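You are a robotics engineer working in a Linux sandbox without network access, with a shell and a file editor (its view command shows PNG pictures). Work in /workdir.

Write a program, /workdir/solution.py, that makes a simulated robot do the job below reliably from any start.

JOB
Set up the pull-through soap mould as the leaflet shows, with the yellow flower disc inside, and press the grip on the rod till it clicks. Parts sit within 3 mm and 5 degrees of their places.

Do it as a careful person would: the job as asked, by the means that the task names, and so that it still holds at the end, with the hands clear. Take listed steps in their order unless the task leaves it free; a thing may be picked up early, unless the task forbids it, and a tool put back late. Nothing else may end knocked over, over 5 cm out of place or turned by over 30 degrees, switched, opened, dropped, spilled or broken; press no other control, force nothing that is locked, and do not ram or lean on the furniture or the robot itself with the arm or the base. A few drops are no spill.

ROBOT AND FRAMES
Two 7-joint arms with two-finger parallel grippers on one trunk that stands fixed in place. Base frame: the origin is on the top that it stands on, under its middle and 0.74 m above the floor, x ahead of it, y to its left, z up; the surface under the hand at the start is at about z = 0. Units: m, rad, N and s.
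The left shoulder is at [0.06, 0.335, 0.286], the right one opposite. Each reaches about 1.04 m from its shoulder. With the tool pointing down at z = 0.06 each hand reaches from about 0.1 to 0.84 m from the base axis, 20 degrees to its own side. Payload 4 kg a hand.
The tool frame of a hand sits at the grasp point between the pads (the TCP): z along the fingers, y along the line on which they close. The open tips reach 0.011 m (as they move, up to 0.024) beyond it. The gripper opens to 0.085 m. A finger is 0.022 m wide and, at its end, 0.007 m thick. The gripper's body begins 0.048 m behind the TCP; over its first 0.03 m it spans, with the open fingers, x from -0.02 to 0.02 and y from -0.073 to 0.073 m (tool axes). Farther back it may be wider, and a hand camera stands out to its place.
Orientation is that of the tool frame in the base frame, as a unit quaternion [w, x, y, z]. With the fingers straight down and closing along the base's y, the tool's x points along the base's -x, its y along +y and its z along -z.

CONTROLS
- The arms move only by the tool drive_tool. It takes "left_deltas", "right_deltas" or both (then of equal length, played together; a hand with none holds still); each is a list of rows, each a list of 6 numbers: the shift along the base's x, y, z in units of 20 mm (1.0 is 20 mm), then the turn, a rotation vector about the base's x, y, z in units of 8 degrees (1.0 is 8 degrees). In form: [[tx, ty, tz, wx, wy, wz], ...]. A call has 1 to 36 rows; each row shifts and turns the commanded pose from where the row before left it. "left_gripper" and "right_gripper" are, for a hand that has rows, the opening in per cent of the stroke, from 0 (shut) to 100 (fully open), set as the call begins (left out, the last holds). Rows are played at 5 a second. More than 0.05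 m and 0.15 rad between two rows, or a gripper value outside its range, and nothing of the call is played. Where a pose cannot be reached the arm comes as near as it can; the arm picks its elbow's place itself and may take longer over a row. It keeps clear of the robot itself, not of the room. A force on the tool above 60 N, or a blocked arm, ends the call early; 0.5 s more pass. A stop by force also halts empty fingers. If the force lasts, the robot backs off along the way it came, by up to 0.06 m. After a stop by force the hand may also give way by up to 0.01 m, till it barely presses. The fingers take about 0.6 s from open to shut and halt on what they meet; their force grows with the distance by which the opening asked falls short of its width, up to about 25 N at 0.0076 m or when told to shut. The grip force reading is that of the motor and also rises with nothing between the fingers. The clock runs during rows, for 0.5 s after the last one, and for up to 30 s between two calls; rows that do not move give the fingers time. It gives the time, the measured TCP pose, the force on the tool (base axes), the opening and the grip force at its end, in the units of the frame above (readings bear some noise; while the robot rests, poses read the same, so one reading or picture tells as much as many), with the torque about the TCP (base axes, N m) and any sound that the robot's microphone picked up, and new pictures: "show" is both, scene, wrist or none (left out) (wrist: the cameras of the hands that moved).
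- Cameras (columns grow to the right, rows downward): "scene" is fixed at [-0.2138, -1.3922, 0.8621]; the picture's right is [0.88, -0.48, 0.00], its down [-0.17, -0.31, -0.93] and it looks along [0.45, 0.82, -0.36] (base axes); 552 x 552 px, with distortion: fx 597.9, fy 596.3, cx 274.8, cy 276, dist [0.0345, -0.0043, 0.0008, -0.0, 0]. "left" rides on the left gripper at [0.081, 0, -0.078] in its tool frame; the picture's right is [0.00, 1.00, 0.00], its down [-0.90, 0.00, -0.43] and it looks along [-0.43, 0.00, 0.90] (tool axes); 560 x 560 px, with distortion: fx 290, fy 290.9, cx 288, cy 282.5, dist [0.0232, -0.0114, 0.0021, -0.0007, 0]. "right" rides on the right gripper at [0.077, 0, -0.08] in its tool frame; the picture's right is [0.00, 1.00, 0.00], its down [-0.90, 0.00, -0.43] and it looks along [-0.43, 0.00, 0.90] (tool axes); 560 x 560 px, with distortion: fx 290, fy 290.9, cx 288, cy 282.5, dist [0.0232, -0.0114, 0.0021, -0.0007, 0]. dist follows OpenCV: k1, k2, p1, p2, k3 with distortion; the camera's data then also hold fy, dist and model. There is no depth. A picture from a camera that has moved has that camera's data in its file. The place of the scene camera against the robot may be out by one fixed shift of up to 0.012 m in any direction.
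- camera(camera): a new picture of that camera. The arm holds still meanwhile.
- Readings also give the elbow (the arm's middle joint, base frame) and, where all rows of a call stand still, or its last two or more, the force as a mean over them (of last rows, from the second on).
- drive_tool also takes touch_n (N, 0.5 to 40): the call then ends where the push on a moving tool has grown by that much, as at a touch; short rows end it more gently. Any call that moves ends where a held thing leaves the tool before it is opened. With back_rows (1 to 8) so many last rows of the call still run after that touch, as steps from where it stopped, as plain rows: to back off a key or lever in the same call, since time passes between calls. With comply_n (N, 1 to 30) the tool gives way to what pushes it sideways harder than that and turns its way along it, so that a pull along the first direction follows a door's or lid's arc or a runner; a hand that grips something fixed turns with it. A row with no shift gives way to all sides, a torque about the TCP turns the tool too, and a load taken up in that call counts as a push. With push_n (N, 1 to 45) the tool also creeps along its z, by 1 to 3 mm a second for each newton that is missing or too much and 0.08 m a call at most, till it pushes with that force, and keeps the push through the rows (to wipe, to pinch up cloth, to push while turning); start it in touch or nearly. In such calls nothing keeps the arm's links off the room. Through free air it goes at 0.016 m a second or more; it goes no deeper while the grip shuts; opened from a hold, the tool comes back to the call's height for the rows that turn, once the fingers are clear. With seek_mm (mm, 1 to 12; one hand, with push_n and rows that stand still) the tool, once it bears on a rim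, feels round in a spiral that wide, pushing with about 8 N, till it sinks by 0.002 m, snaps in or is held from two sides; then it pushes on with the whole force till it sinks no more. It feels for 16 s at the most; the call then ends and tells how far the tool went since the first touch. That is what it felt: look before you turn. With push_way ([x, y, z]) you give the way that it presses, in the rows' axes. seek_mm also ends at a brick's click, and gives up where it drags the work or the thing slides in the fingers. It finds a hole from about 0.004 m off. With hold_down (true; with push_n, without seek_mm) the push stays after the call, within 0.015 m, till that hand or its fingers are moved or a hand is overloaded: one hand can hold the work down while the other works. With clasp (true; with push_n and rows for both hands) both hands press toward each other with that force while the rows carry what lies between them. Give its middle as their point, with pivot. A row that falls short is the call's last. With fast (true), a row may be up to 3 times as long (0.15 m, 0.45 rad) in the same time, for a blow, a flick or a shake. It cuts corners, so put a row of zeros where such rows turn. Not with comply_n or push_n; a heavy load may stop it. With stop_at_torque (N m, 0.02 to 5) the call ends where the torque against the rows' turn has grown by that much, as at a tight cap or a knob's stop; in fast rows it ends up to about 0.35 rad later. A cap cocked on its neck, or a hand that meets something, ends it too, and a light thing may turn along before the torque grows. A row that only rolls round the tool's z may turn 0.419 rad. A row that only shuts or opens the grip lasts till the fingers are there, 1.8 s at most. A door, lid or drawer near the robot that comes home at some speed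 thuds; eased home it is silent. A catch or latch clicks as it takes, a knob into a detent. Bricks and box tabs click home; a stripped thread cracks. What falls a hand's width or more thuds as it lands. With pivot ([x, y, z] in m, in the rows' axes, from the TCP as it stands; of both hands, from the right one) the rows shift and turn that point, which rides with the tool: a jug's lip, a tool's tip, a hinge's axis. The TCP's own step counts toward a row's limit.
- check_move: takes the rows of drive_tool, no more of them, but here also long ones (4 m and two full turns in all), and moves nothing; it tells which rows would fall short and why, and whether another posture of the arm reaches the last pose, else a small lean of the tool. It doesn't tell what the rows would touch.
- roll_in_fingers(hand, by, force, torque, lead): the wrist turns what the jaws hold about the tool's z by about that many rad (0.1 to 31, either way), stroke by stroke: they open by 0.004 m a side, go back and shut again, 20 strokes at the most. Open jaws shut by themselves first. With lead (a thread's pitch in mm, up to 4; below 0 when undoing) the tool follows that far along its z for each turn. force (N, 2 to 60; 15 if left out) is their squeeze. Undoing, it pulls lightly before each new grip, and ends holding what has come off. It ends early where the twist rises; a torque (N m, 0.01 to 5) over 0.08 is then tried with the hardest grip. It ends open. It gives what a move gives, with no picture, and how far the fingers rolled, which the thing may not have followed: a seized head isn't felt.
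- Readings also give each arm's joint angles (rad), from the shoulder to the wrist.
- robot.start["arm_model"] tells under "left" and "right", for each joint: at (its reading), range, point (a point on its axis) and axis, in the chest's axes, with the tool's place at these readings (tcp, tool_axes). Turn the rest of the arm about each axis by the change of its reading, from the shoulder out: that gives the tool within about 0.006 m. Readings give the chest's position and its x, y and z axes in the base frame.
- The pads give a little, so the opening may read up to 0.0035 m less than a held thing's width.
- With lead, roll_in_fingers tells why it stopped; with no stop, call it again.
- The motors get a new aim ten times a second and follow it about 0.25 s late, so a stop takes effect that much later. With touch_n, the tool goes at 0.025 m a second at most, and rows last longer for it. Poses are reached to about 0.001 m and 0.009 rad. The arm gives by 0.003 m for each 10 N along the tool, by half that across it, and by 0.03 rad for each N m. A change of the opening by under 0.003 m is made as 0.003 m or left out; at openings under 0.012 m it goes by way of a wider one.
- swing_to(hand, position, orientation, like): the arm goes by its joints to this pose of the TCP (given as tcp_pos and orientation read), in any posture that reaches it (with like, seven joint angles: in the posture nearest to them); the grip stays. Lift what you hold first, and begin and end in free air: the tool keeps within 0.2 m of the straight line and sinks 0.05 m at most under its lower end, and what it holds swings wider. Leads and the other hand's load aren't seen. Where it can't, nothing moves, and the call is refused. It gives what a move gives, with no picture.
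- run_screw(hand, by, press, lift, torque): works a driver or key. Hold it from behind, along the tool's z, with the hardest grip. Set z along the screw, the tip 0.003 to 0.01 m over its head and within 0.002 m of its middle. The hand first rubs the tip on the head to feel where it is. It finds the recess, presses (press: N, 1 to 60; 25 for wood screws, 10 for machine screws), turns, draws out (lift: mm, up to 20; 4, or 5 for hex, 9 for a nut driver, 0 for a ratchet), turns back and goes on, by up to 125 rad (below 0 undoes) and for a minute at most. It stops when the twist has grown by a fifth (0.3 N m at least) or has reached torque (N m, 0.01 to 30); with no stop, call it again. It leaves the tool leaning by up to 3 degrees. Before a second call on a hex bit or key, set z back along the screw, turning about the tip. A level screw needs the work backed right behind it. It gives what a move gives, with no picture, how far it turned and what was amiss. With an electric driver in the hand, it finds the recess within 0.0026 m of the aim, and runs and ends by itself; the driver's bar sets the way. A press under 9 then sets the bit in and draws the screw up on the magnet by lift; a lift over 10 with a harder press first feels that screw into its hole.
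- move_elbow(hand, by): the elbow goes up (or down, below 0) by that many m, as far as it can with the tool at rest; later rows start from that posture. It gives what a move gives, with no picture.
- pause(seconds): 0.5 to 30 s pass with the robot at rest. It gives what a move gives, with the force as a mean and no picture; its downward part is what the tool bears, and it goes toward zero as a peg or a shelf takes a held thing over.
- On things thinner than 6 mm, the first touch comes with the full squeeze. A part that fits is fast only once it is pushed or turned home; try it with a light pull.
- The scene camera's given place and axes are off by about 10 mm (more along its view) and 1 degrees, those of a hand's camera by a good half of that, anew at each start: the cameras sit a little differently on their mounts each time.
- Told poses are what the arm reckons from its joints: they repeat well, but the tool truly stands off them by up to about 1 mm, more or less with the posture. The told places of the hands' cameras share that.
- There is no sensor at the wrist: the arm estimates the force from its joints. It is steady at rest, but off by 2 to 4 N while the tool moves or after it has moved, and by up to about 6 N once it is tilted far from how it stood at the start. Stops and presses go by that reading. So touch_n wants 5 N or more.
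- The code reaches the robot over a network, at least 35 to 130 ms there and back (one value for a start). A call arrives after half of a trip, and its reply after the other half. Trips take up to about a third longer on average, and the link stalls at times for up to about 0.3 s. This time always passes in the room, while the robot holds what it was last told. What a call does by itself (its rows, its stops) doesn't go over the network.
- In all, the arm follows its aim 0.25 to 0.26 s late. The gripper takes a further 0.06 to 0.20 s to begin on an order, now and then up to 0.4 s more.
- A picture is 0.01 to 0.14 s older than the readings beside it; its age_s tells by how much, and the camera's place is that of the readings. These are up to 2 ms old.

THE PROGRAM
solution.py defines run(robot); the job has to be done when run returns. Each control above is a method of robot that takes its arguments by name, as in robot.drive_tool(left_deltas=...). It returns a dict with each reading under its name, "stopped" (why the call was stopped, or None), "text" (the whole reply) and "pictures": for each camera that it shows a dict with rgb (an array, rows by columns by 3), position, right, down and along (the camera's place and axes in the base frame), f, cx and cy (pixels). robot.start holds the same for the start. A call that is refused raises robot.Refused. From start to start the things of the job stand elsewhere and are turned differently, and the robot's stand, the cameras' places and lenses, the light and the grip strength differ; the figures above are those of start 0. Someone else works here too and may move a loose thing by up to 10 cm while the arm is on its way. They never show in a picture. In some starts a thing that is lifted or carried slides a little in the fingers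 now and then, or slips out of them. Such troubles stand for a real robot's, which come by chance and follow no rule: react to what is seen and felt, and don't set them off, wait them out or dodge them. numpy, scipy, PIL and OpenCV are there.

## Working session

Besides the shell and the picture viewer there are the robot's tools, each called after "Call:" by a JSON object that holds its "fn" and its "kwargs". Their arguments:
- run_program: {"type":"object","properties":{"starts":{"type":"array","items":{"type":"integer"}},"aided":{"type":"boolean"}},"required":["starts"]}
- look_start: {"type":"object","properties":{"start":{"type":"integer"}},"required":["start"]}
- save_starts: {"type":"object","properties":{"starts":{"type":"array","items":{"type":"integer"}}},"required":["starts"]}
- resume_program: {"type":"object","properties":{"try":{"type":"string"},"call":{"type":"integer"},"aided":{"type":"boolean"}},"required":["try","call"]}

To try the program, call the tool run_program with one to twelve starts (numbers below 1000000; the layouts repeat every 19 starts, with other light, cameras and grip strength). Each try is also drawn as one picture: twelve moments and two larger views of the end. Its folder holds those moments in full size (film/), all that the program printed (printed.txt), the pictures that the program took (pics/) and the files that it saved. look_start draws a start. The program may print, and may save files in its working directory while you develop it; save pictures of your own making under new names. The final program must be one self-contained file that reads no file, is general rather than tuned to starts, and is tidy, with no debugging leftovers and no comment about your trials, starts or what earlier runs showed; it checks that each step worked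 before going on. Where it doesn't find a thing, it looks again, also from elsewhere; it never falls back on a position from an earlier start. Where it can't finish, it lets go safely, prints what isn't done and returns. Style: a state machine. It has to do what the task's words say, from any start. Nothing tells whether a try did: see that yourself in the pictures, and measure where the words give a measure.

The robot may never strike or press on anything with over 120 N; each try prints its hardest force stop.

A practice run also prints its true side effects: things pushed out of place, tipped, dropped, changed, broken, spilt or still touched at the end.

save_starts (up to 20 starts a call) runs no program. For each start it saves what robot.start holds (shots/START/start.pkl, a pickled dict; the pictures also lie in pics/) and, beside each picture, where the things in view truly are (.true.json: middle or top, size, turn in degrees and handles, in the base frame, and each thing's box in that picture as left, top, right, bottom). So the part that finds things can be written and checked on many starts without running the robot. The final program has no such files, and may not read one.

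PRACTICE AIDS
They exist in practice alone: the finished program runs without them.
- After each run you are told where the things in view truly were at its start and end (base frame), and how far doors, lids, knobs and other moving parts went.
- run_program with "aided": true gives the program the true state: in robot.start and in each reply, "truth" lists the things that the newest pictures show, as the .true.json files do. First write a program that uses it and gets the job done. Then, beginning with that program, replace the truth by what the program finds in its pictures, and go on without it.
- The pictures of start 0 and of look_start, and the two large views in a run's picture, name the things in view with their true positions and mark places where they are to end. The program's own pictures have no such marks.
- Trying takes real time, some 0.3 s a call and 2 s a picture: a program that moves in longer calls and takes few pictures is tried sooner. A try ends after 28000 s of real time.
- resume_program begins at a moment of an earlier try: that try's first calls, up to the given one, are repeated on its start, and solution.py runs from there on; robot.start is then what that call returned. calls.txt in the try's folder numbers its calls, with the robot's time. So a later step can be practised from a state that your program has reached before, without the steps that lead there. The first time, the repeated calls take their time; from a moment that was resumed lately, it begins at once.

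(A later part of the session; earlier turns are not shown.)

Call:
{"fn": "run_program", "kwargs": {"starts": [138,139,140,141,142,143,144,145,146,147]}}

```text
start 138: the program ran to its end; ended at 792 s after 358 calls; force stops 0; side effects: none; picture: runs/056_start138/film.png
truly, at the start (base frame, m): column mould foot middle [0.27, 0.085, 0.028], turned -90.0 degrees; mould end cap middle [0.36, -0.05, 0.023], turned -53.0 degrees; pull rod middle [0.424, -0.093, 0.032], turned 0.0 degrees; flower pattern disc middle [0.428, 0.364, 0.018], turned -159.0 degrees; mould pipe middle [0.353, 0.307, 0.069], turned 63.0 degrees; guide collar middle [0.203, -0.021, 0.018], turned 2.0 degrees; pouring spout middle [0.362, -0.158, 0.033], turned 78.0 degrees; rod grip middle [0.448, 0.107, 0.022], turned 45.0 degrees; star pattern disc middle [0.285, 0.188, 0.018], turned -90.0 degrees; wheel pattern disc middle [0.285, 0.332, 0.018], turned -90.0 degrees; leaflet middle [0.578, 0.083, 0.133], turned -90.0 degrees; column mould kit board middle [0.33, 0.085, 0.018], turned -90.0 degrees
truly, at the end (base frame, m): column mould foot middle [0.27, 0.085, 0.028], turned -90.0 degrees; mould end cap middle [0.271, 0.085, 0.049], turned -98.0 degrees; pull rod middle [0.271, 0.085, 0.132], turned 151.0 degrees; mould pipe middle [0.271, 0.085, 0.103], turned 63.0 degrees; guide collar middle [0.271, 0.085, 0.159], turned 138.0 degrees; pouring spout middle [0.271, 0.084, 0.177], turned 18.0 degrees; rod grip middle [0.271, 0.085, 0.226], turned 76.0 degrees; wheel pattern disc middle [0.285, 0.332, 0.018], turned -90.0 degrees; star pattern disc middle [0.285, 0.188, 0.018], turned -90.0 degrees
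The mould is set up.

start 139: the program ran to its end; ended at 796 s after 356 calls; force stops 0; side effects: none; picture: runs/056_start139/film.png
truly, at the start (base frame, m): column mould foot middle [0.269, 0.071, 0.028], turned -90.0 degrees; mould end cap middle [0.401, 0.208, 0.023], turned -143.0 degrees; pull rod middle [0.424, -0.106, 0.032], turned 0.0 degrees; flower pattern disc middle [0.2, 0.282, 0.018], turned 12.0 degrees; mould pipe middle [0.371, 0.312, 0.069], turned 61.0 degrees; guide collar middle [0.224, -0.034, 0.018], turned 112.0 degrees; pouring spout middle [0.356, -0.159, 0.033], turned 7.0 degrees; rod grip middle [0.354, -0.018, 0.022], turned 89.0 degrees; star pattern disc middle [0.284, 0.174, 0.018], turned -90.0 degrees; leaflet middle [0.58, 0.085, 0.133], turned -90.0 degrees; column mould kit board middle [0.329, 0.071, 0.018], turned -90.0 degrees; wheel pattern disc middle [0.283, 0.318, 0.018], turned -90.0 degrees; leaflet middle [0.556, 0.085, 0.773], turned 90.0 degrees
truly, at the end (base frame, m): column mould foot middle [0.269, 0.071, 0.028], turned -90.0 degrees; mould end cap middle [0.269, 0.071, 0.049], turned -128.0 degrees; pull rod middle [0.269, 0.071, 0.132], turned 151.0 degrees; mould pipe middle [0.269, 0.071, 0.103], turned 61.0 degrees; guide collar middle [0.269, 0.071, 0.159], turned -83.0 degrees; pouring spout middle [0.269, 0.071, 0.177], turned -113.0 degrees; rod grip middle [0.269, 0.071, 0.226], turned -136.0 degrees; wheel pattern disc middle [0.283, 0.318, 0.018], turned -90.0 degrees; star pattern disc middle [0.284, 0.174, 0.018], turned -90.0 degrees
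The mould is set up.

start 140: the program ran to its end; ended at 853 s after 405 calls; force stops 0; side effects: none; picture: runs/056_start140/film.png
truly, at the start (base frame, m): column mould foot middle [0.27, 0.135, 0.028], turned -90.0 degrees; mould end cap middle [0.378, 0.182, 0.023], turned 180.0 degrees; pull rod middle [0.424, -0.043, 0.032], turned 0.0 degrees; flower pattern disc middle [0.219, 0.281, 0.018], turned 100.0 degrees; mould pipe middle [0.361, 0.371, 0.069], turned -109.0 degrees; guide collar middle [0.201, 0.018, 0.018], turned -70.0 degrees; pouring spout middle [0.312, -0.132, 0.033], turned 104.0 degrees; rod grip middle [0.371, 0.099, 0.022], turned 149.0 degrees; wheel pattern disc middle [0.285, 0.382, 0.018], turned -90.0 degrees; leaflet middle [0.58, 0.135, 0.133], turned -90.0 degrees; column mould kit board middle [0.33, 0.135, 0.018], turned -90.0 degrees; star pattern disc middle [0.285, 0.238, 0.018], turned -90.0 degrees; leaflet middle [0.556, 0.563, 0.773], turned 90.0 degrees
truly, at the end (base frame, m): column mould foot middle [0.27, 0.135, 0.028], turned -90.0 degrees; mould end cap middle [0.27, 0.135, 0.049], turned 135.0 degrees; pull rod middle [0.27, 0.136, 0.132], turned 120.0 degrees; mould pipe middle [0.27, 0.135, 0.103], turned -93.0 degrees; guide collar middle [0.27, 0.136, 0.159], turned -85.0 degrees; pouring spout middle [0.27, 0.135, 0.177], turned 94.0 degrees; rod grip middle [0.27, 0.136, 0.226], turned -78.0 degrees; wheel pattern disc middle [0.285, 0.382, 0.018], turned -90.0 degrees; star pattern disc middle [0.285, 0.238, 0.018], turned -90.0 degrees
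fetch (disc): the disc is not where it was
fetch (spout): the spout is not where it was
The mould is set up.

start 141: the program ran to its end; ended at 817 s after 380 calls; force stops 0; side effects: none; picture: runs/056_start141/film.png
truly, at the start (base frame, m): column mould foot middle [0.211, 0.061, 0.027], turned -102.0 degrees; mould end cap middle [0.389, 0.265, 0.023], turned 69.0 degrees; pull rod middle [0.42, -0.064, 0.032], turned 0.0 degrees; flower pattern disc middle [0.191, 0.285, 0.017], turned -115.0 degrees; mould pipe middle [0.478, 0.485, 0.025], turned -24.0 degrees; guide collar middle [0.355, -0.157, 0.018], turned 177.0 degrees; pouring spout middle [0.206, -0.066, 0.033], turned -147.0 degrees; rod grip middle [0.397, 0.126, 0.022], turned 120.0 degrees; leaflet middle [0.573, 0.12, 0.133], turned -89.0 degrees; star pattern disc middle [0.28, 0.217, 0.018], turned -90.0 degrees; wheel pattern disc middle [0.279, 0.361, 0.018], turned -90.0 degrees; column mould kit board middle [0.325, 0.114, 0.018], turned -90.0 degrees
truly, at the end (base frame, m): column mould foot middle [0.233, 0.061, 0.028], turned -101.0 degrees; mould end cap middle [0.234, 0.062, 0.049], turned 73.0 degrees; pull rod middle [0.234, 0.062, 0.132], turned 139.0 degrees; mould pipe middle [0.234, 0.062, 0.103], turned -102.0 degrees; guide collar middle [0.234, 0.062, 0.159], turned 61.0 degrees; pouring spout middle [0.234, 0.063, 0.177], turned -174.0 degrees; rod grip middle [0.234, 0.062, 0.226], turned -116.0 degrees; wheel pattern disc middle [0.279, 0.361, 0.018], turned -90.0 degrees; star pattern disc middle [0.28, 0.217, 0.018], turned -90.0 degrees
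The mould is set up.

start 142: the program ran to its end; ended at 716 s after 322 calls; force stops 0; side effects: none; picture: runs/056_start142/film.png
truly, at the start (base frame, m): column mould foot middle [0.233, 0.085, 0.028], turned -177.0 degrees; mould end cap middle [0.41, 0.218, 0.023], turned 75.0 degrees; pull rod middle [0.421, -0.099, 0.032], turned 0.0 degrees; flower pattern disc middle [0.333, -0.063, 0.018], turned -31.0 degrees; mould pipe middle [0.364, 0.339, 0.069], turned -25.0 degrees; guide collar middle [0.202, -0.063, 0.018], turned -95.0 degrees; pouring spout middle [0.366, -0.201, 0.033], turned 85.0 degrees; rod grip middle [0.366, 0.057, 0.022], turned -55.0 degrees; wheel pattern disc middle [0.278, 0.325, 0.018], turned -90.0 degrees; star pattern disc middle [0.279, 0.181, 0.018], turned -90.0 degrees; leaflet middle [0.581, 0.067, 0.133], turned -91.0 degrees; column mould kit board middle [0.325, 0.078, 0.018], turned -90.0 degrees
truly, at the end (base frame, m): column mould foot middle [0.233, 0.085, 0.028], turned -177.0 degrees; mould end cap middle [0.233, 0.086, 0.049], turned 77.0 degrees; pull rod middle [0.234, 0.086, 0.132], turned 168.0 degrees; mould pipe middle [0.233, 0.086, 0.103], turned -7.0 degrees; guide collar middle [0.233, 0.086, 0.159], turned -152.0 degrees; pouring spout middle [0.233, 0.087, 0.177], turned 13.0 degrees; rod grip middle [0.234, 0.086, 0.226], turned 158.0 degrees; wheel pattern disc middle [0.278, 0.325, 0.018], turned -90.0 degrees; star pattern disc middle [0.279, 0.181, 0.018], turned -90.0 degrees
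The mould is set up.

start 143: the program ran to its end; ended at 695 s after 323 calls; force stops 0; side effects: none; picture: runs/056_start143/film.png
truly, at the start (base frame, m): column mould foot middle [0.32, 0.07, 0.028], turned 20.0 degrees; mould end cap middle [0.373, 0.189, 0.023], turned -89.0 degrees; pull rod middle [0.422, -0.103, 0.032], turned 1.0 degrees; flower pattern disc middle [0.439, 0.333, 0.018], turned -109.0 degrees; mould pipe middle [0.342, 0.358, 0.069], turned 112.0 degrees; guide collar middle [0.189, 0.036, 0.016], turned -64.0 degrees; pouring spout middle [0.209, -0.099, 0.033], turned -98.0 degrees; rod grip middle [0.355, -0.128, 0.022], turned -69.0 degrees; leaflet middle [0.58, 0.085, 0.133], turned -90.0 degrees; column mould kit board middle [0.325, 0.073, 0.018], turned -89.0 degrees; wheel pattern disc middle [0.276, 0.319, 0.018], turned -89.0 degrees; leaflet middle [0.556, 0.085, 0.773], turned 90.0 degrees; star pattern disc middle [0.278, 0.175, 0.018], turned -89.0 degrees
truly, at the end (base frame, m): column mould foot middle [0.32, 0.07, 0.028], turned 20.0 degrees; mould end cap middle [0.32, 0.07, 0.049], turned -100.0 degrees; pull rod middle [0.32, 0.07, 0.132], turned 155.0 degrees; mould pipe middle [0.32, 0.07, 0.103], turned 102.0 degrees; guide collar middle [0.32, 0.071, 0.159], turned 179.0 degrees; pouring spout middle [0.32, 0.071, 0.177], turned -93.0 degrees; rod grip middle [0.32, 0.07, 0.226], turned -35.0 degrees; wheel pattern disc middle [0.276, 0.319, 0.018], turned -89.0 degrees; star pattern disc middle [0.278, 0.175, 0.018], turned -89.0 degrees
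The mould is set up.

start 144: the program ran to its end; ended at 783 s after 377 calls; force stops 0; side effects: none; picture: runs/056_start144/film.png
truly, at the start (base frame, m): column mould foot middle [0.312, 0.065, 0.028], turned 72.0 degrees; mould end cap middle [0.394, 0.24, 0.023], turned 99.0 degrees; pull rod middle [0.424, -0.093, 0.032], turned 0.0 degrees; flower pattern disc middle [0.466, 0.353, 0.016], turned 150.0 degrees; mould pipe middle [0.358, 0.33, 0.069], turned 61.0 degrees; guide collar middle [0.259, -0.062, 0.018], turned 95.0 degrees; pouring spout middle [0.345, -0.156, 0.033], turned -113.0 degrees; rod grip middle [0.352, 0.171, 0.022], turned 134.0 degrees; wheel pattern disc middle [0.285, 0.332, 0.018], turned -90.0 degrees; star pattern disc middle [0.285, 0.188, 0.018], turned -90.0 degrees; leaflet middle [0.582, 0.063, 0.133], turned -92.0 degrees; column mould kit board middle [0.33, 0.085, 0.018], turned -90.0 degrees; leaflet middle [0.556, 0.085, 0.773], turned 90.0 degrees
truly, at the end (base frame, m): column mould foot middle [0.312, 0.065, 0.028], turned 71.0 degrees; mould end cap middle [0.312, 0.065, 0.049], turned -115.0 degrees; pull rod middle [0.313, 0.066, 0.132], turned 132.0 degrees; mould pipe middle [0.313, 0.065, 0.103], turned 102.0 degrees; guide collar middle [0.313, 0.066, 0.159], turned 2.0 degrees; pouring spout middle [0.314, 0.066, 0.177], turned -71.0 degrees; rod grip middle [0.313, 0.066, 0.226], turned -5.0 degrees; wheel pattern disc middle [0.285, 0.332, 0.018], turned -90.0 degrees; star pattern disc middle [0.285, 0.188, 0.018], turned -90.0 degrees
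The mould is set up.

start 145: the program ran to its end; ended at 996 s after 458 calls; force stops 0; side effects: none; picture: runs/056_start145/film.png
truly, at the start (base frame, m): column mould foot middle [0.145, 0.081, 0.026], turned 155.0 degrees; mould end cap middle [0.371, 0.126, 0.023], turned -4.0 degrees; pull rod middle [0.374, -0.093, 0.032], turned 0.0 degrees; mould pipe middle [0.161, 0.288, 0.069], turned 166.0 degrees; guide collar middle [0.24, -0.04, 0.018], turned -90.0 degrees; pouring spout middle [0.186, -0.134, 0.033], turned 116.0 degrees; rod grip middle [0.295, -0.013, 0.022], turned 97.0 degrees; leaflet middle [0.53, 0.085, 0.133], turned -90.0 degrees; column mould kit board middle [0.28, 0.085, 0.018], turned -90.0 degrees; star pattern disc middle [0.235, 0.188, 0.018], turned -90.0 degrees; wheel pattern disc middle [0.235, 0.332, 0.018], turned -90.0 degrees
truly, at the end (base frame, m): column mould foot middle [0.189, 0.083, 0.028], turned 155.0 degrees; mould end cap middle [0.189, 0.083, 0.049], turned 15.0 degrees; pull rod middle [0.189, 0.083, 0.132], turned -150.0 degrees; mould pipe middle [0.189, 0.083, 0.103], turned 171.0 degrees; guide collar middle [0.189, 0.084, 0.159], turned -160.0 degrees; pouring spout middle [0.189, 0.084, 0.177], turned -48.0 degrees; rod grip middle [0.189, 0.082, 0.226], turned -52.0 degrees; wheel pattern disc middle [0.235, 0.332, 0.018], turned -90.0 degrees; star pattern disc middle [0.235, 0.188, 0.018], turned -90.0 degrees
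carry (rod): the rod slipped out of the fingers
The mould is set up.

start 146: the program ran to its end; ended at 867 s after 408 calls; force stops 0; side effects: none; picture: runs/056_start146/film.png
truly, at the start (base frame, m): column mould foot middle [0.216, 0.118, 0.027], turned 1.0 degrees; mould end cap middle [0.371, 0.085, 0.023], turned 83.0 degrees; pull rod middle [0.429, -0.041, 0.032], turned 2.0 degrees; flower pattern disc middle [0.442, 0.411, 0.018], turned 162.0 degrees; mould pipe middle [0.359, 0.402, 0.069], turned -48.0 degrees; guide collar middle [0.26, 0.001, 0.018], turned -14.0 degrees; pouring spout middle [0.322, -0.149, 0.033], turned -41.0 degrees; rod grip middle [0.358, 0.161, 0.022], turned 31.0 degrees; leaflet middle [0.58, 0.135, 0.133], turned -90.0 degrees; wheel pattern disc middle [0.278, 0.38, 0.018], turned -88.0 degrees; star pattern disc middle [0.282, 0.236, 0.018], turned -88.0 degrees; column mould kit board middle [0.33, 0.134, 0.018], turned -88.0 degrees
truly, at the end (base frame, m): column mould foot middle [0.238, 0.118, 0.028], turned 3.0 degrees; mould end cap middle [0.238, 0.119, 0.049], turned 100.0 degrees; pull rod middle [0.239, 0.119, 0.132], turned 139.0 degrees; mould pipe middle [0.238, 0.119, 0.103], turned 15.0 degrees; guide collar middle [0.238, 0.119, 0.159], turned -10.0 degrees; pouring spout middle [0.237, 0.119, 0.177], turned 96.0 degrees; rod grip middle [0.239, 0.119, 0.226], turned 4.0 degrees; wheel pattern disc middle [0.278, 0.38, 0.018], turned -88.0 degrees; star pattern disc middle [0.282, 0.236, 0.018], turned -88.0 degrees
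fetch (disc): the disc slipped out of the fingers
The mould is set up.

start 147: the program ran to its end; ended at 772 s after 350 calls; force stops 0; side effects: none; picture: runs/056_start147/film.png
truly, at the start (base frame, m): column mould foot middle [0.323, 0.167, 0.028], turned 71.0 degrees; mould end cap middle [0.378, 0.314, 0.023], turned 135.0 degrees; pull rod middle [0.418, -0.006, 0.032], turned 0.0 degrees; flower pattern disc middle [0.234, 0.344, 0.018], turned -121.0 degrees; mould pipe middle [0.362, 0.44, 0.069], turned -128.0 degrees; guide collar middle [0.199, -0.003, 0.018], turned 7.0 degrees; pouring spout middle [0.273, -0.086, 0.033], turned -79.0 degrees; rod grip middle [0.432, 0.172, 0.022], turned 136.0 degrees; wheel pattern disc middle [0.275, 0.418, 0.018], turned -90.0 degrees; leaflet middle [0.58, 0.17, 0.133], turned -91.0 degrees; star pattern disc middle [0.276, 0.274, 0.018], turned -90.0 degrees; column mould kit board middle [0.322, 0.171, 0.018], turned -90.0 degrees
truly, at the end (base frame, m): column mould foot middle [0.323, 0.167, 0.028], turned 71.0 degrees; mould end cap middle [0.323, 0.167, 0.049], turned 101.0 degrees; pull rod middle [0.323, 0.167, 0.132], turned 131.0 degrees; mould pipe middle [0.323, 0.167, 0.103], turned -86.0 degrees; guide collar middle [0.324, 0.167, 0.159], turned 78.0 degrees; pouring spout middle [0.324, 0.167, 0.177], turned -83.0 degrees; rod grip middle [0.324, 0.167, 0.226], turned -33.0 degrees; wheel pattern disc middle [0.275, 0.418, 0.018], turned -90.0 degrees; star pattern disc middle [0.276, 0.274, 0.018], turned -90.0 degrees
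The mould is set up.
```

View /workdir/runs/056_start145/film.png

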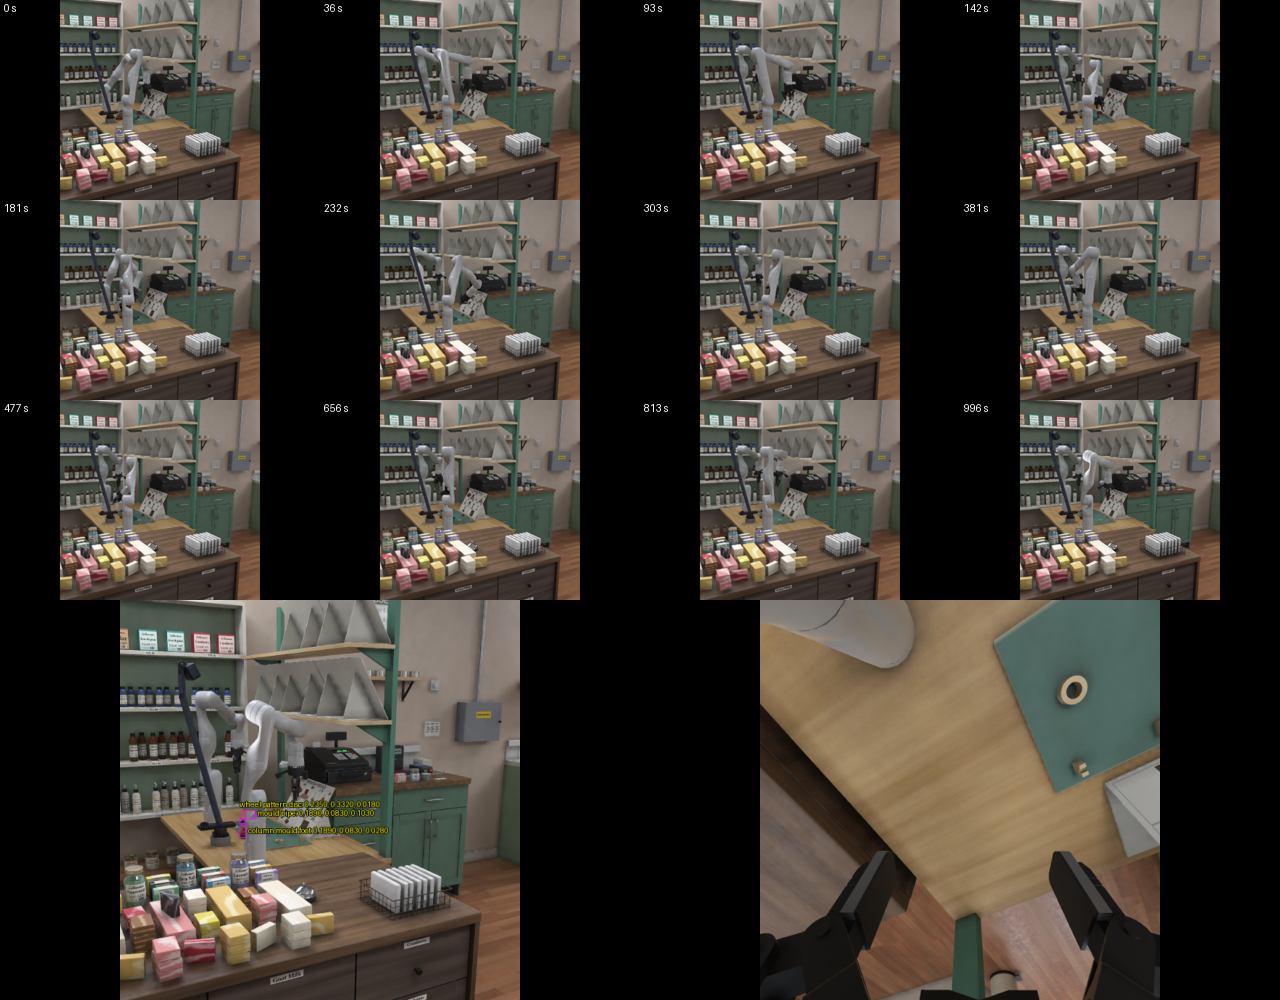

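Call:
{"fn": "run_program", "kwargs": {"starts": [148,149,150,151,152,154,155,156,172,175]}}

```text
start 148: the program ran to its end; ended at 922 s after 443 calls; force stops 0; side effects: none; picture: runs/057_start148/film.png
truly, at the start (base frame, m): column mould foot middle [0.212, 0.136, 0.028], turned -91.0 degrees; mould end cap middle [0.352, 0.267, 0.023], turned -71.0 degrees; pull rod middle [0.364, -0.044, 0.032], turned -1.0 degrees; flower pattern disc middle [0.139, 0.318, 0.016], turned -93.0 degrees; mould pipe middle [0.453, 0.474, 0.025], turned -41.0 degrees; guide collar middle [0.202, -0.02, 0.018], turned 169.0 degrees; pouring spout middle [0.243, -0.12, 0.033], turned 1.0 degrees; rod grip middle [0.315, 0.117, 0.022], turned 95.0 degrees; leaflet middle [0.535, 0.118, 0.133], turned -90.0 degrees; column mould kit board middle [0.272, 0.135, 0.018], turned -91.0 degrees; wheel pattern disc middle [0.231, 0.383, 0.018], turned -91.0 degrees; star pattern disc middle [0.229, 0.239, 0.018], turned -91.0 degrees
truly, at the end (base frame, m): column mould foot middle [0.212, 0.136, 0.028], turned -91.0 degrees; mould end cap middle [0.213, 0.136, 0.049], turned -37.0 degrees; pull rod middle [0.213, 0.137, 0.132], turned 141.0 degrees; mould pipe middle [0.213, 0.137, 0.103], turned -152.0 degrees; guide collar middle [0.213, 0.136, 0.159], turned 167.0 degrees; pouring spout middle [0.213, 0.135, 0.177], turned 15.0 degrees; rod grip middle [0.213, 0.137, 0.226], turned 64.0 degrees; wheel pattern disc middle [0.231, 0.383, 0.018], turned -91.0 degrees; star pattern disc middle [0.229, 0.239, 0.018], turned -91.0 degrees
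The mould is set up.

start 149: the program ran to its end; ended at 762 s after 357 calls; force stops 0; side effects: none; picture: runs/057_start149/film.png
truly, at the start (base frame, m): column mould foot middle [0.301, 0.151, 0.028], turned -20.0 degrees; mould end cap middle [0.403, 0.298, 0.023], turned 96.0 degrees; pull rod middle [0.387, -0.019, 0.032], turned -4.0 degrees; flower pattern disc middle [0.191, 0.297, 0.018], turned 104.0 degrees; mould pipe middle [0.348, 0.418, 0.069], turned -19.0 degrees; guide collar middle [0.256, 0.043, 0.018], turned -94.0 degrees; pouring spout middle [0.197, -0.067, 0.033], turned -152.0 degrees; rod grip middle [0.413, 0.185, 0.022], turned -48.0 degrees; star pattern disc middle [0.266, 0.271, 0.018], turned -94.0 degrees; leaflet middle [0.573, 0.159, 0.133], turned -89.0 degrees; wheel pattern disc middle [0.276, 0.414, 0.018], turned -94.0 degrees; column mould kit board middle [0.305, 0.165, 0.018], turned -94.0 degrees; leaflet middle [0.556, 0.185, 0.773], turned 90.0 degrees
truly, at the end (base frame, m): column mould foot middle [0.301, 0.151, 0.028], turned -20.0 degrees; mould end cap middle [0.301, 0.151, 0.049], turned 61.0 degrees; pull rod middle [0.302, 0.152, 0.132], turned 129.0 degrees; mould pipe middle [0.302, 0.151, 0.103], turned -22.0 degrees; guide collar middle [0.302, 0.151, 0.159], turned -114.0 degrees; pouring spout middle [0.302, 0.151, 0.177], turned -172.0 degrees; rod grip middle [0.302, 0.152, 0.226], turned -84.0 degrees; wheel pattern disc middle [0.276, 0.414, 0.018], turned -94.0 degrees; star pattern disc middle [0.266, 0.271, 0.018], turned -94.0 degrees; column mould kit board middle [0.305, 0.165, 0.018], turned -94.0 degrees
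The mould is set up.

start 150: the program ran to its end; ended at 722 s after 364 calls; force stops 0; side effects: none; picture: runs/057_start150/film.png
truly, at the start (base frame, m): column mould foot middle [0.274, 0.083, 0.028], turned -89.0 degrees; mould end cap middle [0.418, 0.168, 0.023], turned -172.0 degrees; pull rod middle [0.43, -0.094, 0.032], turned 1.0 degrees; flower pattern disc middle [0.197, 0.288, 0.016], turned 65.0 degrees; mould pipe middle [0.413, 0.33, 0.069], turned 151.0 degrees; guide collar middle [0.222, -0.105, 0.018], turned 83.0 degrees; pouring spout middle [0.373, -0.237, 0.018], turned 14.0 degrees; rod grip middle [0.439, 0.071, 0.022], turned 159.0 degrees; wheel pattern disc middle [0.286, 0.33, 0.018], turned -89.0 degrees; star pattern disc middle [0.288, 0.186, 0.018], turned -89.0 degrees; leaflet middle [0.58, 0.085, 0.133], turned -90.0 degrees; column mould kit board middle [0.334, 0.084, 0.018], turned -89.0 degrees; leaflet middle [0.556, 0.085, 0.773], turned 90.0 degrees
truly, at the end (base frame, m): column mould foot middle [0.274, 0.083, 0.028], turned -89.0 degrees; mould end cap middle [0.274, 0.083, 0.049], turned 115.0 degrees; pull rod middle [0.274, 0.084, 0.132], turned 151.0 degrees; mould pipe middle [0.274, 0.084, 0.103], turned 167.0 degrees; guide collar middle [0.275, 0.084, 0.16], turned 96.0 degrees; pouring spout middle [0.275, 0.085, 0.178], turned 135.0 degrees; rod grip middle [0.274, 0.084, 0.226], turned 131.0 degrees; star pattern disc middle [0.288, 0.186, 0.018], turned -89.0 degrees
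The mould is set up.

start 151: the program ran to its end; ended at 844 s after 398 calls; force stops 0; side effects: none; picture: runs/057_start151/film.png
truly, at the start (base frame, m): column mould foot middle [0.208, 0.189, 0.026], turned -89.0 degrees; mould end cap middle [0.411, 0.256, 0.023], turned -140.0 degrees; pull rod middle [0.424, 0.007, 0.032], turned 0.0 degrees; flower pattern disc middle [0.276, 0.071, 0.018], turned -16.0 degrees; mould pipe middle [0.366, 0.471, 0.069], turned 38.0 degrees; guide collar middle [0.276, -0.101, 0.018], turned -131.0 degrees; pouring spout middle [0.37, -0.042, 0.033], turned -82.0 degrees; rod grip middle [0.364, 0.148, 0.022], turned 170.0 degrees; leaflet middle [0.578, 0.174, 0.133], turned -89.0 degrees; column mould kit board middle [0.33, 0.185, 0.018], turned -90.0 degrees; wheel pattern disc middle [0.285, 0.432, 0.018], turned -90.0 degrees; star pattern disc middle [0.285, 0.288, 0.018], turned -90.0 degrees; leaflet middle [0.556, 0.613, 0.773], turned 90.0 degrees
truly, at the end (base frame, m): column mould foot middle [0.24, 0.188, 0.028], turned -88.0 degrees; mould end cap middle [0.24, 0.188, 0.049], turned -124.0 degrees; pull rod middle [0.24, 0.188, 0.132], turned 150.0 degrees; mould pipe middle [0.24, 0.188, 0.103], turned 61.0 degrees; guide collar middle [0.24, 0.189, 0.159], turned 62.0 degrees; pouring spout middle [0.241, 0.189, 0.177], turned -46.0 degrees; rod grip middle [0.241, 0.188, 0.226], turned -128.0 degrees; wheel pattern disc middle [0.285, 0.432, 0.018], turned -90.0 degrees; star pattern disc middle [0.285, 0.288, 0.018], turned -90.0 degrees; column mould kit board middle [0.33, 0.185, 0.018], turned -90.0 degrees
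The mould is set up.

start 152: the program ran to its end; ended at 740 s after 375 calls; force stops 0; side effects: none; picture: runs/057_start152/film.png
truly, at the start (base frame, m): column mould foot middle [0.231, 0.078, 0.028], turned -116.0 degrees; mould end cap middle [0.393, 0.075, 0.023], turned -171.0 degrees; pull rod middle [0.424, -0.093, 0.032], turned 0.0 degrees; flower pattern disc middle [0.428, 0.384, 0.015], turned -42.0 degrees; mould pipe middle [0.202, 0.25, 0.069], turned 102.0 degrees; guide collar middle [0.23, -0.053, 0.018], turned 87.0 degrees; pouring spout middle [0.334, -0.06, 0.033], turned -29.0 degrees; rod grip middle [0.44, 0.14, 0.022], turned 12.0 degrees; star pattern disc middle [0.285, 0.188, 0.018], turned -90.0 degrees; wheel pattern disc middle [0.285, 0.332, 0.018], turned -90.0 degrees; column mould kit board middle [0.33, 0.085, 0.018], turned -90.0 degrees; leaflet middle [0.577, 0.046, 0.133], turned -89.0 degrees; leaflet middle [0.556, 0.085, 0.773], turned 90.0 degrees
truly, at the end (base frame, m): column mould foot middle [0.231, 0.078, 0.028], turned -116.0 degrees; mould end cap middle [0.231, 0.079, 0.049], turned 164.0 degrees; pull rod middle [0.232, 0.079, 0.132], turned 139.0 degrees; mould pipe middle [0.232, 0.079, 0.103], turned 137.0 degrees; guide collar middle [0.231, 0.08, 0.159], turned 9.0 degrees; pouring spout middle [0.231, 0.08, 0.177], turned -106.0 degrees; rod grip middle [0.232, 0.079, 0.226], turned 45.0 degrees; wheel pattern disc middle [0.285, 0.332, 0.018], turned -90.0 degrees; star pattern disc middle [0.285, 0.188, 0.018], turned -90.0 degrees
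fetch (disc): the disc is not where it was
The mould is set up.

start 154: the program ran to its end; ended at 730 s after 363 calls; force stops 0; side effects: none; picture: runs/057_start154/film.png
truly, at the start (base frame, m): column mould foot middle [0.263, 0.176, 0.028], turned -91.0 degrees; mould end cap middle [0.416, 0.171, 0.023], turned 13.0 degrees; pull rod middle [0.415, -0.004, 0.032], turned -1.0 degrees; flower pattern disc middle [0.219, 0.302, 0.018], turned -177.0 degrees; mould pipe middle [0.382, 0.462, 0.069], turned 72.0 degrees; guide collar middle [0.207, -0.05, 0.018], turned 54.0 degrees; pouring spout middle [0.202, 0.072, 0.033], turned 77.0 degrees; rod grip middle [0.429, 0.264, 0.022], turned -163.0 degrees; leaflet middle [0.584, 0.163, 0.133], turned -90.0 degrees; column mould kit board middle [0.323, 0.175, 0.018], turned -91.0 degrees; wheel pattern disc middle [0.28, 0.423, 0.018], turned -91.0 degrees; star pattern disc middle [0.279, 0.279, 0.018], turned -91.0 degrees
truly, at the end (base frame, m): column mould foot middle [0.263, 0.175, 0.028], turned -91.0 degrees; mould end cap middle [0.263, 0.175, 0.049], turned 27.0 degrees; pull rod middle [0.263, 0.175, 0.132], turned 164.0 degrees; mould pipe middle [0.264, 0.175, 0.103], turned 87.0 degrees; guide collar middle [0.264, 0.175, 0.159], turned -22.0 degrees; pouring spout middle [0.265, 0.174, 0.177], turned 75.0 degrees; rod grip middle [0.263, 0.175, 0.226], turned -148.0 degrees; wheel pattern disc middle [0.28, 0.423, 0.018], turned -91.0 degrees; star pattern disc middle [0.279, 0.279, 0.018], turned -91.0 degrees
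The mould is set up.

start 155: the program ran to its end; ended at 780 s after 339 calls; force stops 0; side effects: none; picture: runs/057_start155/film.png
truly, at the start (base frame, m): column mould foot middle [0.269, 0.064, 0.028], turned -91.0 degrees; mould end cap middle [0.357, 0.163, 0.023], turned 174.0 degrees; pull rod middle [0.42, -0.117, 0.032], turned -1.0 degrees; flower pattern disc middle [0.306, -0.053, 0.018], turned 37.0 degrees; mould pipe middle [0.505, 0.412, 0.025], turned -38.0 degrees; guide collar middle [0.353, -0.179, 0.018], turned 44.0 degrees; pouring spout middle [0.203, -0.121, 0.033], turned -174.0 degrees; rod grip middle [0.413, 0.049, 0.022], turned 174.0 degrees; leaflet middle [0.58, 0.085, 0.133], turned -90.0 degrees; star pattern disc middle [0.285, 0.166, 0.018], turned -91.0 degrees; wheel pattern disc middle [0.287, 0.31, 0.018], turned -91.0 degrees; column mould kit board middle [0.329, 0.063, 0.018], turned -91.0 degrees; leaflet middle [0.556, 0.085, 0.773], turned 90.0 degrees
truly, at the end (base frame, m): column mould foot middle [0.269, 0.064, 0.028], turned -91.0 degrees; mould end cap middle [0.269, 0.064, 0.049], turned 98.0 degrees; pull rod middle [0.269, 0.064, 0.132], turned 148.0 degrees; mould pipe middle [0.269, 0.064, 0.103], turned -3.0 degrees; guide collar middle [0.269, 0.065, 0.159], turned -166.0 degrees; pouring spout middle [0.27, 0.065, 0.177], turned 65.0 degrees; rod grip middle [0.27, 0.064, 0.226], turned 54.0 degrees; wheel pattern disc middle [0.287, 0.31, 0.018], turned -91.0 degrees; star pattern disc middle [0.285, 0.166, 0.018], turned -91.0 degrees
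The mould is set up.

start 156: the program ran to its end; ended at 836 s after 376 calls; force stops 0; side effects: none; picture: runs/057_start156/film.png
truly, at the start (base frame, m): column mould foot middle [0.22, 0.085, 0.028], turned -90.0 degrees; mould end cap middle [0.347, 0.055, 0.023], turned -169.0 degrees; pull rod middle [0.374, -0.093, 0.032], turned 0.0 degrees; flower pattern disc middle [0.203, 0.262, 0.018], turned -112.0 degrees; mould pipe middle [0.37, 0.347, 0.069], turned -99.0 degrees; guide collar middle [0.292, -0.095, 0.018], turned 144.0 degrees; pouring spout middle [0.112, -0.038, 0.018], turned -63.0 degrees; rod grip middle [0.349, 0.132, 0.022], turned 49.0 degrees; leaflet middle [0.524, 0.081, 0.133], turned -89.0 degrees; column mould kit board middle [0.28, 0.085, 0.018], turned -90.0 degrees; star pattern disc middle [0.235, 0.188, 0.018], turned -90.0 degrees; wheel pattern disc middle [0.235, 0.332, 0.018], turned -90.0 degrees
truly, at the end (base frame, m): column mould foot middle [0.22, 0.085, 0.028], turned -90.0 degrees; mould end cap middle [0.22, 0.085, 0.049], turned -153.0 degrees; pull rod middle [0.22, 0.086, 0.132], turned 150.0 degrees; mould pipe middle [0.22, 0.085, 0.103], turned -85.0 degrees; guide collar middle [0.22, 0.086, 0.159], turned 38.0 degrees; pouring spout middle [0.221, 0.086, 0.177], turned 61.0 degrees; rod grip middle [0.22, 0.085, 0.226], turned -161.0 degrees; wheel pattern disc middle [0.235, 0.332, 0.018], turned -90.0 degrees; star pattern disc middle [0.235, 0.188, 0.018], turned -90.0 degrees
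The mould is set up.

start 172: the program ran to its end; ended at 1265 s after 573 calls; force stops 0; side effects: none; picture: runs/057_start172/film.png
truly, at the start (base frame, m): column mould foot middle [0.17, -0.073, 0.027], turned 91.0 degrees; mould end cap middle [0.357, 0.213, 0.023], turned 165.0 degrees; pull rod middle [0.38, -0.039, 0.032], turned 1.0 degrees; flower pattern disc middle [0.282, 0.321, 0.018], turned 2.0 degrees; mould pipe middle [0.382, 0.419, 0.069], turned 94.0 degrees; guide collar middle [0.21, 0.027, 0.018], turned -94.0 degrees; pouring spout middle [0.302, -0.174, 0.019], turned 50.0 degrees; rod grip middle [0.361, 0.118, 0.022], turned -176.0 degrees; leaflet middle [0.53, 0.135, 0.133], turned -90.0 degrees; column mould kit board middle [0.282, 0.137, 0.018], turned -89.0 degrees; star pattern disc middle [0.235, 0.239, 0.018], turned -89.0 degrees; wheel pattern disc middle [0.232, 0.383, 0.018], turned -89.0 degrees
truly, at the end (base frame, m): column mould foot middle [0.193, -0.002, 0.028], turned 91.0 degrees; mould end cap middle [0.194, -0.003, 0.049], turned 173.0 degrees; pull rod middle [0.194, -0.003, 0.132], turned 91.0 degrees; mould pipe middle [0.194, -0.003, 0.103], turned -102.0 degrees; guide collar middle [0.193, -0.002, 0.159], turned 155.0 degrees; pouring spout middle [0.193, -0.002, 0.177], turned 2.0 degrees; rod grip middle [0.194, -0.003, 0.226], turned 65.0 degrees; wheel pattern disc middle [0.232, 0.383, 0.018], turned -89.0 degrees
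carry (rod): the rod slipped out of the fingers
fetch (pipe): the pipe is not where it was
fetch (pipe): the pipe is not where it was
fetch (pipe): the pipe is not where it was
fetch (pipe): the pipe is not where it was
fetch (pipe): the pipe is not where it was
carry (pipe): the pipe slipped out of the fingers
The mould is set up.

start 175: the program ran to its end; ended at 867 s after 388 calls; force stops 0; side effects: none; picture: runs/057_start175/film.png
truly, at the start (base frame, m): column mould foot middle [0.22, 0.085, 0.028], turned -90.0 degrees; mould end cap middle [0.347, 0.055, 0.023], turned -169.0 degrees; pull rod middle [0.374, -0.093, 0.032], turned 0.0 degrees; flower pattern disc middle [0.203, 0.262, 0.018], turned -112.0 degrees; mould pipe middle [0.37, 0.347, 0.069], turned -99.0 degrees; guide collar middle [0.292, -0.095, 0.018], turned 144.0 degrees; pouring spout middle [0.112, -0.038, 0.018], turned -63.0 degrees; rod grip middle [0.349, 0.132, 0.022], turned 49.0 degrees; leaflet middle [0.524, 0.081, 0.133], turned -89.0 degrees; column mould kit board middle [0.28, 0.085, 0.018], turned -90.0 degrees; star pattern disc middle [0.235, 0.188, 0.018], turned -90.0 degrees; wheel pattern disc middle [0.235, 0.332, 0.018], turned -90.0 degrees
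truly, at the end (base frame, m): column mould foot middle [0.22, 0.085, 0.028], turned -90.0 degrees; mould end cap middle [0.22, 0.086, 0.049], turned 27.0 degrees; pull rod middle [0.22, 0.086, 0.132], turned 151.0 degrees; mould pipe middle [0.22, 0.086, 0.103], turned -84.0 degrees; guide collar middle [0.22, 0.086, 0.159], turned 52.0 degrees; pouring spout middle [0.221, 0.087, 0.177], turned 80.0 degrees; rod grip middle [0.22, 0.086, 0.226], turned 48.0 degrees; wheel pattern disc middle [0.235, 0.332, 0.018], turned -90.0 degrees; star pattern disc middle [0.235, 0.188, 0.018], turned -90.0 degrees
fetch (spout): the spout is not where it was
The mould is set up.
```

```bash
cd /workdir/runs/057_start172 && ls pics | grep png | tr '\n' ' ' | sed 's/\.png//g'; echo; grep -n camera calls.txt | awk '{printf "%s:%s ", $1,$2}' | sed 's/[0-9]*://' | cut -c1-1500
```

```text
000_left 000_right 000_scene 007_left 010_left 013_left 015_left 019_right 022_right 025_right 027_right 033_right 036_right 038_right 060_left 063_left 066_left 070_left 072_left 074_left 086_left 089_left 093_left 095_left 097_left 105_right 107_right 108_left 132_left 134_left 141_right 144_right 146_right 160_right 162_right 165_right 169_right 171_right 174_right 179_right 181_right 183_right 193_left 196_left 197_right 210_right 212_right 217_right 219_right 221_right 230_left 235_left 236_right 253_right 256_right 262_left 264_left 266_left 275_left 278_left 281_left 286_left 288_left 290_left 298_left 301_left 305_left 309_left 311_left 313_left 320_left 325_left 328_left 332_left 334_left 336_left 347_left 350_left 353_left 358_left 360_left 363_left 371_left 375_left 381_right 383_right 385_right 399_left 403_left 406_left 409_left 411_left 413_left 423_right 426_right 427_left 437_right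 439_right 440_left 466_left 471_left 478_right 480_right 482_right 491_left 495_left 496_right 503_left 507_left 508_right 520_right 524_right 532_left 534_left 536_left 545_right 549_right 550_left 557_right 559_right 560_left 573_left 577_left 586_right 588_right 590_right 603_left 607_left 608_right 622_right 624_right 
6:7.8 8:8:12.9 10:10:18.1 12:12:20.8 15:15:25.9 17:17:31.4 19:19:36.9 21:21:39.3 26:26:76.9 28:28:79.1 30:30:80.8 47:47:116.3 49:49:121.9 51:51:129.2 54:54:138.6 56:56:140.9 58:58:142.6 68:68:160.2 70:70:171.6 73:73:187.6 75:75:189.8 77:77:191.6 84:84:207.0 86:86:209.9 87:87:210.0 108:108:245.7 110:110:250.2 116:116:266.6 118:118:268.9 120:120:270.6 132:132:294.2 134:134:300.4 136:136:304.2 139:139:320.8 141:141:333.9 143:143:339.8 148:148:353.2 150:150:355.5 152:152:357.2 160:160:376.9 163:163:384.2 164:164:384.2 176:176:411.1 178:178:421.8 182:182:429.4 184:184:431.6 186:186:433.3 194:194:449.9 199:199:459.9 200:200:460.0 216:216:496.4 218:218:506.1 224:224:527.4 226:226:529.6 228:228:531.3 236:236:547.6 239:239:554.6 242:242:561.5 246:246:570.5 248:248:572.8 250:250:574.6 258:258:588.7 261:261:594.0 264:264:601.5 268:268:610.1 270:270:612.3 272:272:614.0 279:279:627.2 283:283:637.5 286:286:641.0 290:290:649.6 292:292:651.9 294:294:653.6 304:304:671.5 307:307:686.0 310:310:691.7 315:315:704.0 317:317:706.3 319:319:707.9 327:327:718.4 331:331:728.7 336:336:751.1 338:338:753.3 340:340:755.0 354:354:782.3 357:357:788.2 360:360:805.2 363:363:815.7 365:365:817.9 367:367:819.6 376:376:846.9 379:379:856.7 380:380:856.8 389:389:880.6 391:391:883.0 392:392:883.0 418:418:917.6 422:422:927.5 429:429:952.2 431:431:954.4 433:433:956.1 441:441:979.2 445:445:991.5 446:446:991.6 453:453:1001.3 457:457:1012.2 458:458:1012.3 470:470:1028.5 473:473:1036.6 481:481:1067.3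 483:483:1069.5 485:485
```

```bash
cd /workdir/runs/057_start172 && python3 -c "
import cv2,numpy as np
N='262_left 264_left 266_left 275_left 278_left 286_left 288_left 290_left 298_left 309_left 311_left 313_left 332_left 334_left 336_left 358_left 360_left 363_left 381_right 385_right'.split()
ims=[cv2.putText(cv2.resize(cv2.imread('pics/%s.png'%n),(300,300)),n,(5,18),0,0.6,(0,0,255),2) for n in N]
cv2.imwrite('/tmp/v.png',np.vstack([np.hstack(ims[i:i+5]) for i in range(0,20,5)]))"
```

```text
(no output)
```

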